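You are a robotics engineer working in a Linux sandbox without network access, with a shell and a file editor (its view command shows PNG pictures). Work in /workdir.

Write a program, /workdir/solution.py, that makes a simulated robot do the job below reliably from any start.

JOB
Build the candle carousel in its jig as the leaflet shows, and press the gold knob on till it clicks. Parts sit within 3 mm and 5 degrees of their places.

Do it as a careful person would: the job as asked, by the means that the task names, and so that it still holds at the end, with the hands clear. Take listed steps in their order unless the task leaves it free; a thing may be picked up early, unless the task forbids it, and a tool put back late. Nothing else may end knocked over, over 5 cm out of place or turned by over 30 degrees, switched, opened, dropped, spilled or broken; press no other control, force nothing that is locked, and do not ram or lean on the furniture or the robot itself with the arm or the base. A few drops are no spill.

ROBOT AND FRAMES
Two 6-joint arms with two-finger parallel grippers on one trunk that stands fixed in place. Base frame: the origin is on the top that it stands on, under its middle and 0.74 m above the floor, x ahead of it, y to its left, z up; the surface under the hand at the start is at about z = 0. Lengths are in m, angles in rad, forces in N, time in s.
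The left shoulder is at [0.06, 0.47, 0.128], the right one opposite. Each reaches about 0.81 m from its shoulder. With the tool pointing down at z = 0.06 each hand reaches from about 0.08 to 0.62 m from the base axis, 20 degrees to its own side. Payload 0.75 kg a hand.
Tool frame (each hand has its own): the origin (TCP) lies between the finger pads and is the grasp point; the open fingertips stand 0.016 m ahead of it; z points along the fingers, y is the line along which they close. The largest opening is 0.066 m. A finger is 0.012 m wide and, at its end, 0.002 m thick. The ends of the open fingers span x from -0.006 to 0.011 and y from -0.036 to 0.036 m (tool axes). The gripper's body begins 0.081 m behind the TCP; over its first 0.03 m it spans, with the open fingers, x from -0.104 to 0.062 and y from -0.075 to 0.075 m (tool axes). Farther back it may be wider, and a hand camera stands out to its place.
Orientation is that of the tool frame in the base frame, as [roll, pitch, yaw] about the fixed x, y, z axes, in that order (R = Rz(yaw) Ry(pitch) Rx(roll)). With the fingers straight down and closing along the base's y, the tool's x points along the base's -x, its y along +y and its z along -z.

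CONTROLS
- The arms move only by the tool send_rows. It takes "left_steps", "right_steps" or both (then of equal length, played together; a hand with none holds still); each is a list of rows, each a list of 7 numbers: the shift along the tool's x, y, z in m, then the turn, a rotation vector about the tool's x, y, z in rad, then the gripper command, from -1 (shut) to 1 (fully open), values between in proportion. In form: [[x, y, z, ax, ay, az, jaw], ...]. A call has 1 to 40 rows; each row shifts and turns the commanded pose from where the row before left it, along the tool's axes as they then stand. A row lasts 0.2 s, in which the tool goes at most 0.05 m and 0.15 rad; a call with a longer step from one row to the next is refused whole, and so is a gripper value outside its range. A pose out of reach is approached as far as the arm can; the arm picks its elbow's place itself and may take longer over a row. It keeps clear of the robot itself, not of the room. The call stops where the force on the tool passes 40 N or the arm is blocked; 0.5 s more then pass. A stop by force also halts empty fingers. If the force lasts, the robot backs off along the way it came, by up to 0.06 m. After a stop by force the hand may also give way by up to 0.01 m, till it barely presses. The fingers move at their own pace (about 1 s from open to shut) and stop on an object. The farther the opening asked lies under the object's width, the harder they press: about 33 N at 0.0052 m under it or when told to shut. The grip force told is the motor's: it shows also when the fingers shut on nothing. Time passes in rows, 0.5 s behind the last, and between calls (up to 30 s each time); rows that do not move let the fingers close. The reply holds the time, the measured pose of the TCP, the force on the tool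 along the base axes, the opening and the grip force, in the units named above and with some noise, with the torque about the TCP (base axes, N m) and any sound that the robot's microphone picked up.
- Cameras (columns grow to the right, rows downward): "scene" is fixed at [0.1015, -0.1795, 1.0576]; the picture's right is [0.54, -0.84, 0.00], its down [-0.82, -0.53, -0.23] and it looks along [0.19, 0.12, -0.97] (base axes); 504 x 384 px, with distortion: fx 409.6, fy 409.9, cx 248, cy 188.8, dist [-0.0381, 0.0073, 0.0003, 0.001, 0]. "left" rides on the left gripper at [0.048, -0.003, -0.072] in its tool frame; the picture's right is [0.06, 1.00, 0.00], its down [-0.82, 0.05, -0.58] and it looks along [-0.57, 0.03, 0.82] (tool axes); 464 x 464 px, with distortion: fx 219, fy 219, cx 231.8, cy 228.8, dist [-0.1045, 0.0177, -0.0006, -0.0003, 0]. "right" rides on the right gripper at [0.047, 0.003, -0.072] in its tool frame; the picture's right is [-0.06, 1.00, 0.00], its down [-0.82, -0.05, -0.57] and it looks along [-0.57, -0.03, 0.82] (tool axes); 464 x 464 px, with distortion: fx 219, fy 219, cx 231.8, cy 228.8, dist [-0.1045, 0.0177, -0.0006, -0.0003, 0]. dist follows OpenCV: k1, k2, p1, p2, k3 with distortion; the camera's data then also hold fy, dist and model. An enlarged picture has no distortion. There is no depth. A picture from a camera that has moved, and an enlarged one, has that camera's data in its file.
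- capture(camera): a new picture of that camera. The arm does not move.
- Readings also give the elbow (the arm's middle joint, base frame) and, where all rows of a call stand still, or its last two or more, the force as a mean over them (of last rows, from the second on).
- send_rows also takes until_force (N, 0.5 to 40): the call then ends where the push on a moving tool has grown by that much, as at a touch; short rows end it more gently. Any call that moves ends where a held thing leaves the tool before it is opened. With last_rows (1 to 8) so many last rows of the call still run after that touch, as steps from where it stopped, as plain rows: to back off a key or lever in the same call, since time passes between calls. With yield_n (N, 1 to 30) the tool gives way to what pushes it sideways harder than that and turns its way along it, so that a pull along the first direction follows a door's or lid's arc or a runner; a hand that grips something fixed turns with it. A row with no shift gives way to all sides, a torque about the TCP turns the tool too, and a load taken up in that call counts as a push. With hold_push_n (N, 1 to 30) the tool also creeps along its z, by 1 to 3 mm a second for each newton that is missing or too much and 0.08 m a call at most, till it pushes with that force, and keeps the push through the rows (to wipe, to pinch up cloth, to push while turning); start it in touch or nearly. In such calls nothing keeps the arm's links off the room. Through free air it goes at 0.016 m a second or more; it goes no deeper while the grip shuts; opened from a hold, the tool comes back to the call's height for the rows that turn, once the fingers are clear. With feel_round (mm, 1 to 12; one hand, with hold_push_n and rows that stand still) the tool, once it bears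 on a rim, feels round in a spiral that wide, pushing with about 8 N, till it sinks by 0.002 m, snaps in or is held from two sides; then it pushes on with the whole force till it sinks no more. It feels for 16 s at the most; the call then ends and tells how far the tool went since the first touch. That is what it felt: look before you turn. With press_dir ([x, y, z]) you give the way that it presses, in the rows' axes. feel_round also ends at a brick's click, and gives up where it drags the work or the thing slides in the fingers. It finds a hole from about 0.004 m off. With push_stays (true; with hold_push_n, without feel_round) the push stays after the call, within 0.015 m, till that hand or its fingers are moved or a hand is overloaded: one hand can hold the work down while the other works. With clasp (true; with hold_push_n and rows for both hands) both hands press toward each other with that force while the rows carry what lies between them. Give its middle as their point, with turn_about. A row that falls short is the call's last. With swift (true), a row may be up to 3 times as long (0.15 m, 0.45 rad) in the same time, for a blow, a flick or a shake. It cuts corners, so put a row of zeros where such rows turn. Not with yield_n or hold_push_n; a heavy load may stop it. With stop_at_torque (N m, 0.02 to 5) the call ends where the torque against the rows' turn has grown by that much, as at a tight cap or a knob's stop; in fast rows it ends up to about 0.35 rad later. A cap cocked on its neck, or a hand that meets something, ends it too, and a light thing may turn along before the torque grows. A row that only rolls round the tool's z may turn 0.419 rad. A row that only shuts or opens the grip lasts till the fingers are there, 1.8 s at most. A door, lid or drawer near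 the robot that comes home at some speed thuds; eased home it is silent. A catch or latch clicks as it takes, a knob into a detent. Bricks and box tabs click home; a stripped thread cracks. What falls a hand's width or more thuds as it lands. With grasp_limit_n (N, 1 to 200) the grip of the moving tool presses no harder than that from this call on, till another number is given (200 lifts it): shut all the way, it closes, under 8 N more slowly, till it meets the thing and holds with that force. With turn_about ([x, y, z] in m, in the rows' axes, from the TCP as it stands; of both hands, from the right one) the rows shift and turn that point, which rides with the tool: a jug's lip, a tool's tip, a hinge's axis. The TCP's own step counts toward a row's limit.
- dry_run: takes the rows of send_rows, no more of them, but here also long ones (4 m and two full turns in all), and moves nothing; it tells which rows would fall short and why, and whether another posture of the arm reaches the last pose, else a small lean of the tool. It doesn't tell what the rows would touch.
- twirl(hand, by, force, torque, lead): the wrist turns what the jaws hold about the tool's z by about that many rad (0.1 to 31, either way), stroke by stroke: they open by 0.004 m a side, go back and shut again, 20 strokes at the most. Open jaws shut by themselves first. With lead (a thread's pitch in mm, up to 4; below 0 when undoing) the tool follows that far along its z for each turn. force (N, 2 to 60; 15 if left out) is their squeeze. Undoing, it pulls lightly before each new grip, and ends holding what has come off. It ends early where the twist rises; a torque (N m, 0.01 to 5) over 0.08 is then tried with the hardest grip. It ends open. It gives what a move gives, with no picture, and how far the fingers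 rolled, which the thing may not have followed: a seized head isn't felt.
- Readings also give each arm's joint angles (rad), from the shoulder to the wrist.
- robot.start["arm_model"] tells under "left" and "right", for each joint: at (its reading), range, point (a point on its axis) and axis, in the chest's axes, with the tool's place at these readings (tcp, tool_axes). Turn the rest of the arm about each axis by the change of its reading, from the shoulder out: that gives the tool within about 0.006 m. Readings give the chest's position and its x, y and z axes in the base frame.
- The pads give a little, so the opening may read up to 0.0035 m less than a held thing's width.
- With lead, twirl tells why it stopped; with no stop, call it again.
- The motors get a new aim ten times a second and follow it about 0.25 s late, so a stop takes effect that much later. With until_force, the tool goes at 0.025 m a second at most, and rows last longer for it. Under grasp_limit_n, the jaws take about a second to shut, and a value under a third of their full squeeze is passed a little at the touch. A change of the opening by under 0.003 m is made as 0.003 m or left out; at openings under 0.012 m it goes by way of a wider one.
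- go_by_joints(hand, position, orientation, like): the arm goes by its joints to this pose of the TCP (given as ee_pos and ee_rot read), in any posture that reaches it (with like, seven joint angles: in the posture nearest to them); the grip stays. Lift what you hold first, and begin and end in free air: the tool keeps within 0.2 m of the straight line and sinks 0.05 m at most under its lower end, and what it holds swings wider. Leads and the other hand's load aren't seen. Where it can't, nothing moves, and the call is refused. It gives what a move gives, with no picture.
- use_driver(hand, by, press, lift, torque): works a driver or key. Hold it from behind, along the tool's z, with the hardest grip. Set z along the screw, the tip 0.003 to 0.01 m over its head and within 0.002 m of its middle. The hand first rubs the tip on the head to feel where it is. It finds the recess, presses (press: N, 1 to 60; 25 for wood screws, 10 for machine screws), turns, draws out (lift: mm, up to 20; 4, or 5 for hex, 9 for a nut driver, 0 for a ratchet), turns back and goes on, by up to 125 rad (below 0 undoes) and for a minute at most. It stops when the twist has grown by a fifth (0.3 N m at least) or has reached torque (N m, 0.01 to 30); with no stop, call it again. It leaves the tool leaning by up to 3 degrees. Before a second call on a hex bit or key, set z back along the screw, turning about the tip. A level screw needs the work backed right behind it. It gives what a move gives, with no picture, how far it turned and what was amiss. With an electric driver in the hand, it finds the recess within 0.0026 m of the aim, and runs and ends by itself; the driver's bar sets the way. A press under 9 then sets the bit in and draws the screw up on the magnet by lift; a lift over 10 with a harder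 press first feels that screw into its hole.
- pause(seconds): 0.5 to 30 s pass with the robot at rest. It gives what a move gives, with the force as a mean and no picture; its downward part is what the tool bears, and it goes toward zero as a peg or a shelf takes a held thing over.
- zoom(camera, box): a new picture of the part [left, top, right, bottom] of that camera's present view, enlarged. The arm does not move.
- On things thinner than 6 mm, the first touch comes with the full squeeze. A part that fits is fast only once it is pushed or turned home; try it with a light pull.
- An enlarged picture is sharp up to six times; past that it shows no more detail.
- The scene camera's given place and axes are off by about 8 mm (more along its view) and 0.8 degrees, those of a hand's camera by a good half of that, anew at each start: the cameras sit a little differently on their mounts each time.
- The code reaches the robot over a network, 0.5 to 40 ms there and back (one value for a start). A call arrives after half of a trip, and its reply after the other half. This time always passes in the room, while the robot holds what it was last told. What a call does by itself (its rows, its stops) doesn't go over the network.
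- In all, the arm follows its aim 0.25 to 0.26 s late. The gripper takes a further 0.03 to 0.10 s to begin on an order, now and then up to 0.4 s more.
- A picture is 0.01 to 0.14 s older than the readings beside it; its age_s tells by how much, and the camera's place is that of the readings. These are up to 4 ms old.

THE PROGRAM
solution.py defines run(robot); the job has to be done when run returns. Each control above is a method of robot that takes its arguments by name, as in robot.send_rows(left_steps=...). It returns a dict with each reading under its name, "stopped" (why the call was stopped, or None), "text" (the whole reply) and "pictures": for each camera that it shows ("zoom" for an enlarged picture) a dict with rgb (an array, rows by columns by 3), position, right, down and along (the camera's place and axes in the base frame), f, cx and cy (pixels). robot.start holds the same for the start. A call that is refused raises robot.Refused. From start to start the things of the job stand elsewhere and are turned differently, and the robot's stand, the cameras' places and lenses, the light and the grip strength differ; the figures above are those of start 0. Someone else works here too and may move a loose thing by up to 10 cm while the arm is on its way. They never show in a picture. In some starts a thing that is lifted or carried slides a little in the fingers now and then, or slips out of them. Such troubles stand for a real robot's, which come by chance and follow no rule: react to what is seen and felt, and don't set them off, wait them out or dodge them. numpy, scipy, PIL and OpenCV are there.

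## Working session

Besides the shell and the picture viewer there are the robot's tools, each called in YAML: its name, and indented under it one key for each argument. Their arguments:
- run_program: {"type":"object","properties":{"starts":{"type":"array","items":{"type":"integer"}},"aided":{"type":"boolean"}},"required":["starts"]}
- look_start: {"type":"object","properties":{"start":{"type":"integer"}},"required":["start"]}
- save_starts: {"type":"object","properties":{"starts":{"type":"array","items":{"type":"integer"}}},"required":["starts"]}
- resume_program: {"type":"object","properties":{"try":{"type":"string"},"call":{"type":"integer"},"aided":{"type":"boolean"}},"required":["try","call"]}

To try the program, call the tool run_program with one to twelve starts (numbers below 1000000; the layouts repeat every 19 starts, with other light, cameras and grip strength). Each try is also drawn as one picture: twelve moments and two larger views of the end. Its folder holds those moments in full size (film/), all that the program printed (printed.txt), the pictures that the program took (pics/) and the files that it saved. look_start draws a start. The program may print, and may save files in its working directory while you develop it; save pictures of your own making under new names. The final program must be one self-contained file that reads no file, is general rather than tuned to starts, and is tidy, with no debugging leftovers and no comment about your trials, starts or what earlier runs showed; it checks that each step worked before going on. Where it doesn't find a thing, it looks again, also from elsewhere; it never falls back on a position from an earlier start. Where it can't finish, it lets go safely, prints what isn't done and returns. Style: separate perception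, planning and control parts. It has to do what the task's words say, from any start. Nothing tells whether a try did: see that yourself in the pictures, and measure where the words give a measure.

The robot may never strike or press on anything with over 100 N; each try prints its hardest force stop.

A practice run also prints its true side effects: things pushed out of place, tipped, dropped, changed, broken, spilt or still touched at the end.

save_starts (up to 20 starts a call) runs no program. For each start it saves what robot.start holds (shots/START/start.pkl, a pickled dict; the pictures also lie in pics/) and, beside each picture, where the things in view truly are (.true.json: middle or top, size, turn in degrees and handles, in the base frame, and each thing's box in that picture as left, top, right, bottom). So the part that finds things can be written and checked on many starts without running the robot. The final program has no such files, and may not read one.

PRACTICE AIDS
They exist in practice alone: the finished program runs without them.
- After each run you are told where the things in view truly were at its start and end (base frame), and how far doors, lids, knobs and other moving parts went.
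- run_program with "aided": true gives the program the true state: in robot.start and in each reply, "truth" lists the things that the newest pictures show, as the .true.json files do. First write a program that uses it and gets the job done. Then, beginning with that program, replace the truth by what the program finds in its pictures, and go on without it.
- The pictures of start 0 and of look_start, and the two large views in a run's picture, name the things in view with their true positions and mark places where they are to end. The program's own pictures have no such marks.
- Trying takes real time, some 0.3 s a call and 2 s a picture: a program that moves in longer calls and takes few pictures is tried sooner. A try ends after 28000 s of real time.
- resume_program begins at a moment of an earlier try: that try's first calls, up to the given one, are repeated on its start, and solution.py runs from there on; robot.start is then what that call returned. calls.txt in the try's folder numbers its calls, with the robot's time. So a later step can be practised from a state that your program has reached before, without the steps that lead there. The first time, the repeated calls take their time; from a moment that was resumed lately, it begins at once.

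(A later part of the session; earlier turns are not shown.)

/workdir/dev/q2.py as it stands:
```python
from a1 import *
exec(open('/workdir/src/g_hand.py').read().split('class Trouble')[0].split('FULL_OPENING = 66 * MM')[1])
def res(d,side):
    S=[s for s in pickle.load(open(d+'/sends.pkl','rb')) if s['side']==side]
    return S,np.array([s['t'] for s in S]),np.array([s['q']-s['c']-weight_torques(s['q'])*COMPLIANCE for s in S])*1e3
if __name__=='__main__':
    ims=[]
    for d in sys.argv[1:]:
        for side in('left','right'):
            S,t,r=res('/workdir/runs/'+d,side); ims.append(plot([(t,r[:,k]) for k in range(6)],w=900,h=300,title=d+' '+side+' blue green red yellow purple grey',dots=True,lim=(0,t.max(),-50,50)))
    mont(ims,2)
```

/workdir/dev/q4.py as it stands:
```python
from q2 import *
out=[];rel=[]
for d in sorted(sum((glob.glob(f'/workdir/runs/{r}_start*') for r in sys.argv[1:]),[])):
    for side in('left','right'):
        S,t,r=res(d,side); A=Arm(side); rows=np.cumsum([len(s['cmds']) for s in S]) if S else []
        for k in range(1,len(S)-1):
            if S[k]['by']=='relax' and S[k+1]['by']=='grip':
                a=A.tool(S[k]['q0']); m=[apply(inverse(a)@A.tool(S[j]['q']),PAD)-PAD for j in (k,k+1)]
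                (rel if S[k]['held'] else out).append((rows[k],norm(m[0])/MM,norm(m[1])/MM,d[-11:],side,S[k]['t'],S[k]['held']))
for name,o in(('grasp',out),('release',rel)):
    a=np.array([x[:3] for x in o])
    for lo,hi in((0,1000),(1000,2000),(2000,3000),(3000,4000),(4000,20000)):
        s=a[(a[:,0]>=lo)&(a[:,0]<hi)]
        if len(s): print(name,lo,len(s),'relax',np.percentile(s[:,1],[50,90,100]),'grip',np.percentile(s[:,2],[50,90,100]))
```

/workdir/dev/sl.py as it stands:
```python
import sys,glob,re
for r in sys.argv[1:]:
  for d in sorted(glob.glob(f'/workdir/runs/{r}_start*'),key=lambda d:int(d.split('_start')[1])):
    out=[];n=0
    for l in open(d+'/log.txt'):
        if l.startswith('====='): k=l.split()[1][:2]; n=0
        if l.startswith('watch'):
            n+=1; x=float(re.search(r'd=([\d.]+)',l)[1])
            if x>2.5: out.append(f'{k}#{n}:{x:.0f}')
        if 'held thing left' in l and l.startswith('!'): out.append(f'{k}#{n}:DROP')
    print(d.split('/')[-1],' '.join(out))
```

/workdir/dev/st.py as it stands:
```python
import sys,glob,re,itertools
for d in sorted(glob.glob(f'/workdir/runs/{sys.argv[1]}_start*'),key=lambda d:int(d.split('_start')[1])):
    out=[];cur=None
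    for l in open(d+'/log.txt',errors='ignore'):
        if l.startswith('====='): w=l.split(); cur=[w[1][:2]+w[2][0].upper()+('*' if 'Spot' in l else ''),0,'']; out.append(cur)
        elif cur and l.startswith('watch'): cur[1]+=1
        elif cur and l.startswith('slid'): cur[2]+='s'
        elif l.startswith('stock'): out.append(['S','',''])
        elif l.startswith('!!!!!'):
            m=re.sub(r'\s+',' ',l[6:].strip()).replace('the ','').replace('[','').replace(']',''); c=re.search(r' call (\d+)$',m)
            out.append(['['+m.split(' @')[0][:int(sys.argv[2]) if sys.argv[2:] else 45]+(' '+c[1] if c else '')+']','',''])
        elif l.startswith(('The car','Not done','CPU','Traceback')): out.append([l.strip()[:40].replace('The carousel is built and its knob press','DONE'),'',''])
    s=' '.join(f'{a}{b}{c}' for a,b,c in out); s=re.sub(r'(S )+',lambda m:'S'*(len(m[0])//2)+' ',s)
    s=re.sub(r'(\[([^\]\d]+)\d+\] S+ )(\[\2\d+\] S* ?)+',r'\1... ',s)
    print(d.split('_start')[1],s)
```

run_program:
  starts: [80,81,82,83,84,85]

```text
start 80: the program ran to its end; ended at 1476 s after 1129 calls; force stops 0; side effects: none; picture: runs/038_start80/film.png
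truly, at the start (base frame, m): spindle turntable middle [0.111, -0.172, 0.089], turned -161.0 degrees; snowman figure middle [0.263, 0.14, 0.028], turned -45.0 degrees; snowman figure middle [0.295, 0.089, 0.028], turned -119.0 degrees; snowman figure middle [0.089, -0.064, 0.028], turned 42.0 degrees; taper candle middle [0.46, -0.322, 0.038], turned -90.0 degrees; taper candle middle [0.46, -0.377, 0.038], turned -90.0 degrees; taper candle middle [0.46, -0.432, 0.038], turned -90.0 degrees; taper candle middle [0.46, -0.487, 0.038], turned -90.0 degrees; turned pillar middle [0.385, 0.043, 0.082], turned -90.0 degrees; turned pillar middle [0.385, -0.023, 0.082], turned -90.0 degrees; bridge bar middle [0.506, -0.155, 0.006], turned -64.0 degrees; fan wheel middle [0.298, -0.491, 0.013], turned -100.0 degrees; spindle knob middle [0.197, -0.27, 0.018], turned 63.0 degrees; tin roof middle [0.465, 0.41, 0.035], turned -90.0 degrees; square top frame middle [0.3, 0.41, 0.017], turned -90.0 degrees; lantern base middle [0.32, 0.61, 0.015], turned -90.0 degrees
truly, at the end (base frame, m): spindle turntable middle [0.33, -0.181, 0.115], turned 157.0 degrees; snowman figure middle [0.3, -0.185, 0.062], turned -91.0 degrees; snowman figure middle [0.349, -0.206, 0.062], turned -26.0 degrees; snowman figure middle [0.342, -0.153, 0.062], turned 156.0 degrees; taper candle middle [0.268, -0.243, 0.056], turned -37.0 degrees; taper candle middle [0.392, -0.119, 0.056], turned 158.0 degrees; taper candle middle [0.393, -0.243, 0.056], turned 172.0 degrees; taper candle middle [0.268, -0.119, 0.056], turned -30.0 degrees; turned pillar middle [0.33, -0.111, 0.084], turned -83.0 degrees; turned pillar middle [0.33, -0.251, 0.084], turned 22.0 degrees; bridge bar middle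 [0.33, -0.181, 0.153], turned -90.0 degrees; fan wheel middle [0.33, -0.181, 0.18], turned 75.0 degrees; spindle knob middle [0.33, -0.181, 0.211], turned 164.0 degrees; square top frame middle [0.3, 0.41, 0.017], turned -90.0 degrees; tin roof middle [0.465, 0.41, 0.035], turned -90.0 degrees; ball knob middle [0.296, 0.285, 0.01], turned 0.0 degrees

start 81: the program ran to its end; ended at 1458 s after 1155 calls; force stops 0; side effects: none; picture: runs/038_start81/film.png
truly, at the start (base frame, m): spindle turntable middle [0.127, 0.152, 0.089], turned 92.0 degrees; snowman figure middle [0.325, 0.197, 0.028], turned 121.0 degrees; snowman figure middle [0.459, 0.303, 0.028], turned 57.0 degrees; snowman figure middle [0.486, -0.053, 0.028], turned -96.0 degrees; taper candle middle [0.46, -0.122, 0.038], turned -90.0 degrees; taper candle middle [0.46, -0.177, 0.038], turned -90.0 degrees; taper candle middle [0.46, -0.232, 0.038], turned -90.0 degrees; taper candle middle [0.46, -0.287, 0.038], turned -90.0 degrees; turned pillar middle [0.385, 0.243, 0.082], turned -90.0 degrees; turned pillar middle [0.385, 0.177, 0.082], turned -90.0 degrees; bridge bar middle [0.337, 0.375, 0.006], turned 159.0 degrees; fan wheel middle [0.169, -0.207, 0.013], turned 118.0 degrees; spindle knob middle [0.484, 0.158, 0.018], turned 111.0 degrees; carousel base middle [0.33, 0.02, 0.024], turned -90.0 degrees; carousel leaflet middle [0.643, -0.044, 0.133], turned -90.0 degrees; ball knob middle [0.296, 0.485, 0.01], turned 0.0 degrees
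truly, at the end (base frame, m): spindle turntable middle [0.33, 0.02, 0.115], turned 27.0 degrees; snowman figure middle [0.344, -0.008, 0.062], turned -164.0 degrees; snowman figure middle [0.299, 0.021, 0.062], turned 157.0 degrees; snowman figure middle [0.347, 0.046, 0.062], turned -174.0 degrees; taper candle middle [0.392, 0.082, 0.056], turned 45.0 degrees; taper candle middle [0.268, -0.042, 0.056], turned -60.0 degrees; taper candle middle [0.392, -0.042, 0.056], turned -14.0 degrees; taper candle middle [0.268, 0.082, 0.056], turned 38.0 degrees; turned pillar middle [0.33, 0.09, 0.084], turned -179.0 degrees; turned pillar middle [0.33, -0.05, 0.084], turned -150.0 degrees; bridge bar middle [0.33, 0.02, 0.153], turned 90.0 degrees; fan wheel middle [0.33, 0.02, 0.18], turned 128.0 degrees; spindle knob middle [0.33, 0.02, 0.211], turned 133.0 degrees; ball knob middle [0.352, 0.485, 0.01], turned 0.0 degrees; ball knob middle [0.296, 0.485, 0.01], turned 0.0 degrees; ball knob middle [0.408, 0.485, 0.01], turned 0.0 degrees

start 82: the program ran to its end; ended at 1233 s after 1004 calls; force stops 0; side effects: none; picture: runs/038_start82/film.png
truly, at the start (base frame, m): spindle turntable middle [0.218, 0.183, 0.089], turned 5.0 degrees; snowman figure middle [0.51, 0.243, 0.028], turned 35.0 degrees; snowman figure middle [0.122, -0.061, 0.028], turned 167.0 degrees; snowman figure middle [0.539, 0.125, 0.028], turned -121.0 degrees; taper candle middle [0.46, -0.172, 0.038], turned -90.0 degrees; taper candle middle [0.46, -0.227, 0.038], turned -90.0 degrees; taper candle middle [0.46, -0.282, 0.038], turned -90.0 degrees; taper candle middle [0.46, -0.337, 0.038], turned -90.0 degrees; turned pillar middle [0.385, 0.193, 0.082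], turned -90.0 degrees; turned pillar middle [0.385, 0.127, 0.082], turned -90.0 degrees; bridge bar middle [0.442, 0.333, 0.006], turned -151.0 degrees; fan wheel middle [0.238, -0.267, 0.013], turned 38.0 degrees; spindle knob middle [0.503, -0.077, 0.018], turned -145.0 degrees; carousel base middle [0.33, -0.03, 0.024], turned -90.0 degrees; ball knob middle [0.296, 0.435, 0.01], turned 0.0 degrees; ball knob middle [0.352, 0.435, 0.01], turned 0.0 degrees
truly, at the end (base frame, m): spindle turntable middle [0.33, -0.03, 0.115], turned -33.0 degrees; snowman figure middle [0.314, -0.056, 0.062], turned 163.0 degrees; snowman figure middle [0.361, -0.031, 0.062], turned 139.0 degrees; snowman figure middle [0.316, -0.002, 0.062], turned -139.0 degrees; taper candle middle [0.392, 0.032, 0.056], turned -30.0 degrees; taper candle middle [0.392, -0.092, 0.056], turned 59.0 degrees; taper candle middle [0.268, 0.032, 0.056], turned 19.0 degrees; taper candle middle [0.268, -0.092, 0.056], turned -32.0 degrees; turned pillar middle [0.33, 0.04, 0.084], turned -57.0 degrees; turned pillar middle [0.33, -0.1, 0.084], turned 30.0 degrees; bridge bar middle [0.331, -0.03, 0.153], turned 90.0 degrees; fan wheel middle [0.33, -0.03, 0.18], turned 158.0 degrees; spindle knob middle [0.33, -0.03, 0.211], turned -162.0 degrees; ball knob middle [0.352, 0.435, 0.01], turned 0.0 degrees; ball knob middle [0.296, 0.435, 0.01], turned 0.0 degrees; ball knob middle [0.408, 0.435, 0.01], turned 0.0 degrees

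start 83: the program ran to its end; ended at 1260 s after 1045 calls; force stops 0; side effects: none; picture: runs/038_start83/film.png
truly, at the start (base frame, m): spindle turntable middle [0.39, 0.247, 0.089], turned -72.0 degrees; snowman figure middle [0.133, -0.037, 0.028], turned 124.0 degrees; snowman figure middle [0.173, -0.107, 0.028], turned -123.0 degrees; snowman figure middle [0.206, 0.266, 0.028], turned 128.0 degrees; taper candle middle [0.46, -0.222, 0.038], turned -90.0 degrees; taper candle middle [0.46, -0.277, 0.038], turned -90.0 degrees; taper candle middle [0.46, -0.332, 0.038], turned -90.0 degrees; taper candle middle [0.46, -0.387, 0.038], turned -90.0 degrees; turned pillar middle [0.385, 0.143, 0.082], turned -90.0 degrees; turned pillar middle [0.385, 0.077, 0.082], turned -90.0 degrees; bridge bar middle [0.522, 0.139, 0.006], turned 99.0 degrees; fan wheel middle [0.249, -0.355, 0.013], turned -28.0 degrees; spindle knob middle [0.477, -0.126, 0.018], turned 62.0 degrees; carousel base middle [0.33, -0.08, 0.024], turned -90.0 degrees; ball knob middle [0.296, 0.385, 0.01], turned 0.0 degrees; ball knob middle [0.352, 0.385, 0.01], turned 0.0 degrees
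truly, at the end (base frame, m): spindle turntable middle [0.33, -0.08, 0.115], turned -8.0 degrees; snowman figure middle [0.306, -0.06, 0.062], turned -104.0 degrees; snowman figure middle [0.326, -0.11, 0.062], turned -52.0 degrees; snowman figure middle [0.359, -0.068, 0.062], turned -23.0 degrees; taper candle middle [0.268, -0.017, 0.056], turned -110.0 degrees; taper candle middle [0.392, -0.018, 0.056], turned -37.0 degrees; taper candle middle [0.268, -0.142, 0.056], turned -37.0 degrees; taper candle middle [0.392, -0.141, 0.056], turned 83.0 degrees; turned pillar middle [0.33, -0.01, 0.084], turned -65.0 degrees; turned pillar middle [0.33, -0.15, 0.084], turned -118.0 degrees; bridge bar middle [0.33, -0.08, 0.153], turned 90.0 degrees; fan wheel middle [0.33, -0.079, 0.18], turned 119.0 degrees; spindle knob middle [0.33, -0.08, 0.211], turned -5.0 degrees; square top frame middle [0.3, 0.51, 0.017], turned -90.0 degrees; ball knob middle [0.296, 0.385, 0.01], turned 0.0 degrees; ball knob middle [0.352, 0.385, 0.01], turned 0.0 degrees

start 84: the program ran to its end; ended at 1481 s after 1138 calls; force stops 0; side effects: none; picture: runs/038_start84/film.png
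truly, at the start (base frame, m): spindle turntable middle [0.123, 0.229, 0.089], turned -110.0 degrees; snowman figure middle [0.165, -0.013, 0.028], turned -41.0 degrees; snowman figure middle [0.481, 0.012, 0.028], turned 162.0 degrees; snowman figure middle [0.117, 0.102, 0.028], turned 17.0 degrees; taper candle middle [0.46, -0.122, 0.038], turned -90.0 degrees; taper candle middle [0.46, -0.177, 0.038], turned -90.0 degrees; taper candle middle [0.46, -0.232, 0.038], turned -90.0 degrees; turned pillar middle [0.385, 0.243, 0.082], turned -90.0 degrees; turned pillar middle [0.385, 0.177, 0.082], turned -90.0 degrees; bridge bar middle [0.301, 0.326, 0.006], turned -98.0 degrees; fan wheel middle [0.27, -0.218, 0.013], turned -73.0 degrees; spindle knob middle [0.401, -0.332, 0.018], turned 10.0 degrees; carousel base middle [0.33, 0.02, 0.024], turned -90.0 degrees; carousel leaflet middle [0.675, 0.019, 0.133], turned -89.0 degrees; ball knob middle [0.352, 0.485, 0.01], turned 0.0 degrees; ball knob middle [0.408, 0.485, 0.01], turned 0.0 degrees
truly, at the end (base frame, m): spindle turntable middle [0.33, 0.02, 0.115], turned 21.0 degrees; snowman figure middle [0.299, 0.025, 0.062], turned 170.0 degrees; snowman figure middle [0.349, 0.044, 0.062], turned 100.0 degrees; snowman figure middle [0.34, -0.009, 0.062], turned -16.0 degrees; taper candle middle [0.392, 0.082, 0.056], turned 45.0 degrees; taper candle middle [0.268, -0.043, 0.056], turned -60.0 degrees; taper candle middle [0.392, -0.042, 0.056], turned -25.0 degrees; taper candle middle [0.267, 0.081, 0.056], turned 30.0 degrees; turned pillar middle [0.33, -0.05, 0.084], turned 30.0 degrees; turned pillar middle [0.33, 0.089, 0.084], turned -54.0 degrees; bridge bar middle [0.33, 0.019, 0.153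], turned 90.0 degrees; fan wheel middle [0.33, 0.02, 0.18], turned -99.0 degrees; spindle knob middle [0.33, 0.02, 0.211], turned 108.0 degrees; ball knob middle [0.296, 0.485, 0.01], turned 0.0 degrees; ball knob middle [0.352, 0.485, 0.01], turned 0.0 degrees; ball knob middle [0.24, 0.485, 0.01], turned 0.0 degrees

start 85: the program ran to its end; ended at 2015 s after 1424 calls; force stops 0; side effects: none; picture: runs/038_start85/film.png
truly, at the start (base frame, m): spindle turntable middle [0.279, 0.198, 0.089], turned 76.0 degrees; snowman figure middle [0.134, 0.191, 0.028], turned -109.0 degrees; snowman figure middle [0.12, 0.132, 0.028], turned -149.0 degrees; snowman figure middle [0.476, 0.009, 0.028], turned 158.0 degrees; taper candle middle [0.46, -0.122, 0.038], turned -90.0 degrees; taper candle middle [0.46, -0.177, 0.038], turned -90.0 degrees; taper candle middle [0.46, -0.232, 0.038], turned -90.0 degrees; taper candle middle [0.46, -0.287, 0.038], turned -90.0 degrees; turned pillar middle [0.385, 0.243, 0.082], turned -90.0 degrees; turned pillar middle [0.385, 0.177, 0.082], turned -90.0 degrees; bridge bar middle [0.476, 0.391, 0.006], turned -29.0 degrees; fan wheel middle [0.264, -0.221, 0.013], turned 29.0 degrees; spindle knob middle [0.434, 0.155, 0.018], turned 144.0 degrees; carousel base middle [0.33, 0.02, 0.024], turned -90.0 degrees; carousel leaflet middle [0.65, 0.02, 0.133], turned -86.0 degrees; ball knob middle [0.352, 0.485, 0.01], turned 0.0 degrees
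truly, at the end (base frame, m): spindle turntable middle [0.331, 0.02, 0.115], turned -58.0 degrees; snowman figure middle [0.305, 0.004, 0.062], turned -157.0 degrees; snowman figure middle [0.33, 0.051, 0.062], turned -52.0 degrees; snowman figure middle [0.358, 0.006, 0.062], turned -129.0 degrees; taper candle middle [0.393, 0.083, 0.056], turned 44.0 degrees; taper candle middle [0.269, -0.042, 0.056], turned -11.0 degrees; taper candle middle [0.268, 0.082, 0.056], turned -52.0 degrees; taper candle middle [0.393, -0.042, 0.056], turned -76.0 degrees; turned pillar middle [0.331, -0.05, 0.084], turned 46.0 degrees; turned pillar middle [0.331, 0.09, 0.084], turned -104.0 degrees; bridge bar middle [0.331, 0.02, 0.153], turned -90.0 degrees; fan wheel middle [0.331, 0.02, 0.18], turned 52.0 degrees; spindle knob middle [0.331, 0.02, 0.211], turned 112.0 degrees; ball knob middle [0.352, 0.485, 0.01], turned 0.0 degrees; ball knob middle [0.296, 0.485, 0.01], turned 0.0 degrees; ball knob middle [0.408, 0.485, 0.01], turned 0.0 degrees
```

```bash
cd /workdir; python3 dev/st.py 038 60; python3 dev/sl.py 038;  grep -h HEARD runs/038_*/log.txt | sort | uniq -c; cd dev; python3 q4.py 038; grep -h "   jump" ../runs/038_*/log.txt | awk '$3<20{print $3}' | sort -n | awk '{a[NR]=$1} END{print NR, a[int(NR/2)], a[int(NR*.9)], a[NR]}'; rm -rf src_bak8; cp -r ../src src_bak8
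```

```text
80 S tuR5 snL7 snR5 snR6 caR5 caR7 caR7 caR7 piR6 piL9 baR0 [bar isn't where it was 797] S baR10s faR5 knR6 S DONE CPU 412 t=1476 call 1129
81 SS tuR5 snL6 snR8 snL5 caR5 caR6 caR6 caR5 piL5 piL9 baL0 [bar isn't where it was 764] S baL13 faL7 knL8 S DONE CPU 473 t=1458 call 1155
82 S tuR5 snR5 snL5 snL13 caR5 caR5 caR5 caR5 piL7 piL5 baL12 faR5 knR6 S DONE CPU 354 t=1232 call 1004
83 S tuL5 snL5 snR7 snL5 caR5 caR6 caR6 caR6 piR6s piL6 baL16 faR6 knR7 S DONE CPU 363 t=1260 call 1045
84 S tuL5 snL7 snR8 snR5 caR9 caR5 caR7 caR5 piL5 piL9 baL17 faR5 knR6 S DONE CPU 443 t=1481 call 1138
85 SS knL*2 tuL5 snR7 snL8 snR8 caR5 caR9 caR8 caR5 piL11 piL7 baL12 faR0 [fan isn't where it was 1098] S faL24 knL6 S DONE CPU 781 t=2015 call 1424
038_start80 sn#2:3 ca#1:4 ca#1:4 ba#1:44
038_start81 sn#1:4
038_start82 sn#1:3 sn#2:4 ca#1:3 ca#1:4 ca#1:6 ca#2:4 pi#5:3 pi#1:3
038_start83 ca#1:4 pi#2:13 pi#2:3
038_start84 ca#4:3 ca#5:3 ca#1:3
038_start85 tu#2:4 sn#2:3 ca#2:3 ca#3:3
      6 HEARD snap
grasp 0 33 relax [0.31 0.91 2.76] grip [0.59 1.21 1.97]
grasp 1000 40 relax [0.25 0.98 1.27] grip [0.45 1.18 1.81]
grasp 2000 6 relax [0.23 0.5  0.66] grip [0.31 1.65 2.09]
release 0 27 relax [0.42 0.75 0.9 ] grip [0.51 1.48 3.49]
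release 1000 43 relax [0.3  0.65 1.52] grip [0.51 1.33 1.82]
release 2000 9 relax [0.22 0.4  0.42] grip [0.39 1.22 1.56]
82 0.4 1.0 1.8
```

```bash
cd /workdir; grep -v "^  fit" runs/038_start80/log.txt | awk '/===== bar right/{n++} n==2' | grep -v "    run " | head -14 | cut -c1-130; echo; grep -v "^  fit" runs/038_start85/log.txt | awk '/===== fan left/{n++} n==1' | sed '/===== knob/,$d' | cut -c1-130 | awk '/    run /{r++; next} {print (r?"["r" runs] ":"") $0; r=0}'
```

```text
===== bar right Seat [ 507.05 -165.98   -1.59] -> [ 333.53 -181.86  147.  ] open 44 grip 12/30 tilt 30 merit 2.3 t=1178 call 873
   jump right 0.5 mm 0.8 s None
inspect bar [ 506.45 -166.16   -0.88] lean 0.9 yaw -64 sup 0.56 moved 1.8
inspect bar [ 506.31 -166.26   -0.96] lean 1.0 yaw -64 sup 0.56 moved 0.3
inspect bar [ 506.44 -166.14   -0.68] lean 1.0 yaw -64 sup 0.56 moved 0.4
gripped 25.5 t=1227 call 887
slid 44.0 [ 37.9    0.05 -21.98   0.47  -0.95  -0.19]
watch 0.80 d=44.0 [ 525.8  -206.89   42.79] w=25.5 fz=-4.2  t=1228 call 896
watch 0.60 d=1.4 (array([ 1.5 , 75.98]), 'lean 0.3') w=25.5 fz=-1.2  t=1246 call 906
watch 0.65 d=0.7 (array([ 0.88, 59.22]), 'lean 0.1') w=25.5 fz=1.6  t=1259 call 915
    go_on  short -0.3 miss 0.3 load 0.6
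watch 0.86 d=1.0 (array([ 0.81, 51.23]), 'lean 0.5') w=25.5 fz=2.2  t=1263 call 924
    go_on  short 0.5 miss 1.6 load 0.4
watch 0.81 d=0.7 (array([ 2.4 , 23.53]), 'lean 0.3') w=25.5 fz=2.0  t=1270 call 935

===== fan left Seat [ 181.5  -220.68    0.26] -> [332.23  22.08 167.5 ] open 50 grip 22/42 tilt 42 merit 3.6 t=1635 call 1175
   jump left 1.1 mm 0.7 s None
inspect fan [ 181.11 -220.68   -0.54] lean 0.1 yaw -3 sup 0.58 moved 0.9
inspect fan [ 181.46 -221.17   -0.89] lean 0.1 yaw -3 sup 0.57 moved 0.7
[2 runs] inspect fan [ 181.22 -221.13   -0.62] lean 0.3 yaw -3 sup 0.60 moved 0.4
[3 runs] gripped 30.1 t=1690 call 1191
watch 0.56 d=1.9 [ 180.05 -218.3    43.98] w=30.1 fz=-3.7  t=1692 call 1194
watch 0.51 d=0.5 (array([ 1.7 , 58.27]), 'lean 0.7') w=30.1 fz=1.2  t=1702 call 1200
[5 runs] watch 0.53 d=0.3 (array([ 0.61, 37.49]), 'lean 0.6') w=30.1 fz=2.2  t=1720 call 1209
    go_on  short -0.0 miss 0.9 load 0.1
watch 0.51 d=0.2 (array([ 0.91, 31.91]), 'lean 0.4') w=30.1 fz=2.3  t=1726 call 1214
    go_on  short 1.0 miss 2.7 load 3.8
watch 0.51 d=0.6 (array([2.75, 1.3 ]), 'lean 0.8') w=30.1 fz=6.0  t=1740 call 1224
    push  short 1.2 miss 1.5 load 7.7
watch 0.51 d=0.4 (array([0.87, 1.67]), 'lean 1.3') w=30.1 fz=9.9  t=1748 call 1229
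    push  short 1.7 miss 0.6 load 9.6
watch 0.53 d=0.3 (array([0.54, 1.76]), 'lean 1.0') w=30.1 fz=11.8  t=1756 call 1234
[1 runs] watch 0.51 d=0.8 (array([ 1.08, 38.1 ]), 'lean 0.6') w=30.1 fz=2.4  t=1764 call 1239
    go_on  short -2.4 miss 0.7 load -1.0
watch 0.50 d=0.2 (array([ 0.51, 29.66]), 'lean 0.3') w=30.1 fz=1.4  t=1773 call 1244
    go_on  short 0.8 miss 2.4 load 4.6
watch 0.52 d=0.8 (array([1.93, 1.47]), 'lean 1.1') w=30.1 fz=7.0  t=1785 call 1254
    push  short 1.3 miss 1.7 load 7.5
watch 0.53 d=0.4 (array([2.12, 1.38]), 'lean 1.0') w=30.1 fz=9.9  t=1794 call 1259
    push  short 1.4 miss 0.5 load 9.3
watch 0.55 d=0.5 (array([0.51, 1.75]), 'lean 1.1') w=30.1 fz=11.7  t=1801 call 1264
[1 runs] watch 0.53 d=0.9 (array([ 0.96, 39.02]), 'lean 1.0') w=30.1 fz=1.9  t=1810 call 1269
    go_on  short -4.8 miss 1.4 load -1.0
watch 0.50 d=0.5 (array([ 0.76, 26.73]), 'lean 0.4') w=30.1 fz=0.9  t=1816 call 1274
    go_on  short 0.5 miss 1.8 load -0.3
watch 0.52 d=1.1 (array([1.65, 1.51]), 'lean 1.3') w=30.1 fz=1.6  t=1828 call 1281
    push  short 1.4 miss 1.6 load 6.5
watch 0.54 d=0.4 (array([1.83, 1.42]), 'lean 1.0') w=30.1 fz=8.4  t=1834 call 1286
    push  short 1.3 miss 0.5 load 7.0
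watch 0.51 d=0.3 (array([0.52, 1.72]), 'lean 1.0') w=30.1 fz=8.9  t=1840 call 1291
[1 runs] watch 0.50 d=0.7 (array([ 1.64, 39.2 ]), 'lean 0.3') w=30.1 fz=1.2  t=1849 call 1296
    go_on  short -1.0 miss 2.2 load 0.4
watch 0.50 d=0.6 (array([ 0.62, 30.64]), 'lean 0.8') w=30.1 fz=1.6  t=1855 call 1301
> back_out left t=1865 call 1303
watch 0.58 d=1.2 [333.76  24.51 222.41] w=30.1 fz=-3.3  t=1866 call 1306
watch 0.51 d=0.6 (array([ 2.53, 58.28]), 'lean 1.1') w=30.1 fz=-0.8  t=1872 call 1312
[4 runs] watch 0.49 d=0.4 (array([ 0.31, 40.11]), 'lean 0.4') w=30.1 fz=1.6  t=1885 call 1320
    go_on  short -0.6 miss 0.7 load 0.4
watch 0.48 d=0.3 (array([ 0.58, 31.44]), 'lean 0.2') w=30.1 fz=2.0  t=1892 call 1326
    go_on  short 0.9 miss 1.2 load 5.5
watch 0.52 d=0.9 (array([0.21, 0.27]), 'lean 1.2') w=30.1 fz=7.1  t=1904 call 1336
> release left t=1904 call 1336
confirm 0.61 [ 0.3  -0.21] lean 0.3 t=1915 call 1343
```

```bash
cd /workdir; ls; wc -l src/*.py; cat dev/build.py; python3 dev/lint.py | grep -v 'unused local'; grep -n "def push_home" -A60 src/*.py | head -120
```

```text
dev
out
pics
runs
shots
solution.py
src
start0
    23 src/a_head.py
   260 src/b_geom.py
   176 src/c_kit.py
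   424 src/d_vision.py
   115 src/d_wsearch.py
   150 src/e_arm.py
   134 src/f_plan.py
   288 src/f_seats.py
   264 src/g_hand.py
   235 src/h_bench.py
   192 src/i_scout.py
   393 src/j_fit.py
    86 src/k_job.py
  2740 total
import glob,sys
s=''
for f in sorted(glob.glob('/workdir/src/*.py')): s+=open(f).read().rstrip('\n')+'\n\n\n'
for h in sys.argv[1:]: s+=open(f'/workdir/dev/{h}.py').read()+'\n\n'
open('/workdir/solution.py','w').write(s.rstrip('\n')+'\n')
print(s.count('\n'),'lines')
unused top ['spot']
unused methods []
unread attrs []
unknown attrs ['DOUBT', 'merit', 'reshape']
long lines 5 max 129 lines 2753
src/j_fit.py:330:    def push_home(self, hand, seat, helper, approach):
src/j_fit.py-331-        """Lowers the part the rest of the way, and tells whether it got there."""
src/j_fit.py-332-        part, self.bench.link.heard = hand.held, ""
src/j_fit.py-333-        for _ in range(2):
src/j_fit.py-334-            grip = hand.in_hand
src/j_fit.py-335-            approach.go_on(self.holding(hand, seat, 0.0))
src/j_fit.py-336-            self.watcher.watch(hand, seat, helper)
src/j_fit.py-337-            if seat.offset(part)[1] < 1.2 * MM or apart(part.kind, grip, hand.in_hand) < 1.5 * MM:
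src/j_fit.py-338-                break
src/j_fit.py-339-        if part.kind is KNOB:
src/j_fit.py-340-            return self.press(hand, seat, helper, approach)
src/j_fit.py-341-        for _ in range(2):
src/j_fit.py-342-            if seat.offset(part)[1] < 1.2 * MM or approach.load() > 9:
src/j_fit.py-343-                break
src/j_fit.py-344-            approach.push(self.holding(hand, seat, 0.0), 3)
src/j_fit.py-345-            self.watcher.watch(hand, seat, helper)
src/j_fit.py-346-        return seat.offset(part)[1] < 1.5 * MM
src/j_fit.py-347-
src/j_fit.py-348-    def press(self, hand, seat, helper, approach):
src/j_fit.py-349-        """Presses the knob straight down, harder and harder, till it snaps on."""
src/j_fit.py-350-        goal, link = self.holding(hand, seat, 0.0), self.bench.link
src/j_fit.py-351-        for _ in range(25):
src/j_fit.py-352-            if link.snapped() or approach.load() > HARDEST_PRESS:
src/j_fit.py-353-                break
src/j_fit.py-354-            approach.push(goal, 2.5)
src/j_fit.py-355-        pressed = approach.load() > HARDEST_PRESS
src/j_fit.py-356-        hand.relax()
src/j_fit.py-357-        self.watcher.watch(hand, seat, helper)
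src/j_fit.py-358-        return link.snapped() or (pressed and seat.offset(hand.held)[1] < MM)
src/j_fit.py-359-
src/j_fit.py-360-    def back_out(self, hand, seat=None):
src/j_fit.py-361-        """Takes the held part up and away from what it may be touching."""
src/j_fit.py-362-        part = hand.held
src/j_fit.py-363-        part.pose = hand.tool @ hand.in_hand
src/j_fit.py-364-        near = seat and seat.offset(part)[0] < 0.03 + part.kind.radius
src/j_fit.py-365-        self.lift(hand, max(seat.pose[2, 3] + seat.mouth + 0.02 if near else 0, part.heights[0] + 0.01))
src/j_fit.py-366-
src/j_fit.py-367-    def put_away(self, hand):
src/j_fit.py-368-        """Sets the held part down on the table and lets go; standing and well clear of all else, if that can be done."""
src/j_fit.py-369-        kind = hand.held.kind
src/j_fit.py-370-        for margin, lean in itertools.product((8 * MM, 0), (*kind.rests, lean_of(hand.tool @ hand.in_hand))):
src/j_fit.py-371-            spots = self.bench.free_spots(kind, lean, margin)
src/j_fit.py-372-            merits = {spot: self.over(hand, spot)[0] for spot in spots[::len(spots) // 30 + 1]}
src/j_fit.py-373-            if max(merits.values(), default=-np.inf) > -np.inf:
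src/j_fit.py-374-                spot = max(merits, key=merits.get)
src/j_fit.py-375-                self.carry(hand, spot)
src/j_fit.py-376-                return self.set_down(hand, spot)
src/j_fit.py-377-        raise Trouble(f"there is no place to set the {kind.name} down")
src/j_fit.py-378-
src/j_fit.py-379-    def withdraw(self, hand):
src/j_fit.py-380-        """Takes an empty hand out from among things: back along its fingers or upward, whichever is clearer."""
src/j_fit.py-381-        room, steps = self.bench.room(hand), np.arange(6) * 0.01
src/j_fit.py-382-        ways = [hand.arm.joints(tools) for tools in (backed(hand.tool, steps), raised(hand.tool, steps))]
src/j_fit.py-383-        clear = [room.gaps(way).min(1) - (slack(way) < -0.1) for way in ways]
src/j_fit.py-384-        if clear[0][0] < 0.04:
src/j_fit.py-385-            hand.follow(ways[np.argmax([each.min() + each.mean() for each in clear])][1:])
src/j_fit.py-386-
src/j_fit.py-387-    def clear(self, hand, seat=None):
src/j_fit.py-388-        """Frees a hand after a mishap: sets down what it still holds, and draws it back."""
src/j_fit.py-389-        for step in (functools.partial(self.back_out, seat=seat), *[self.put_away] * 3, self.release):
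src/j_fit.py-390-            with contextlib.suppress(Trouble):
```

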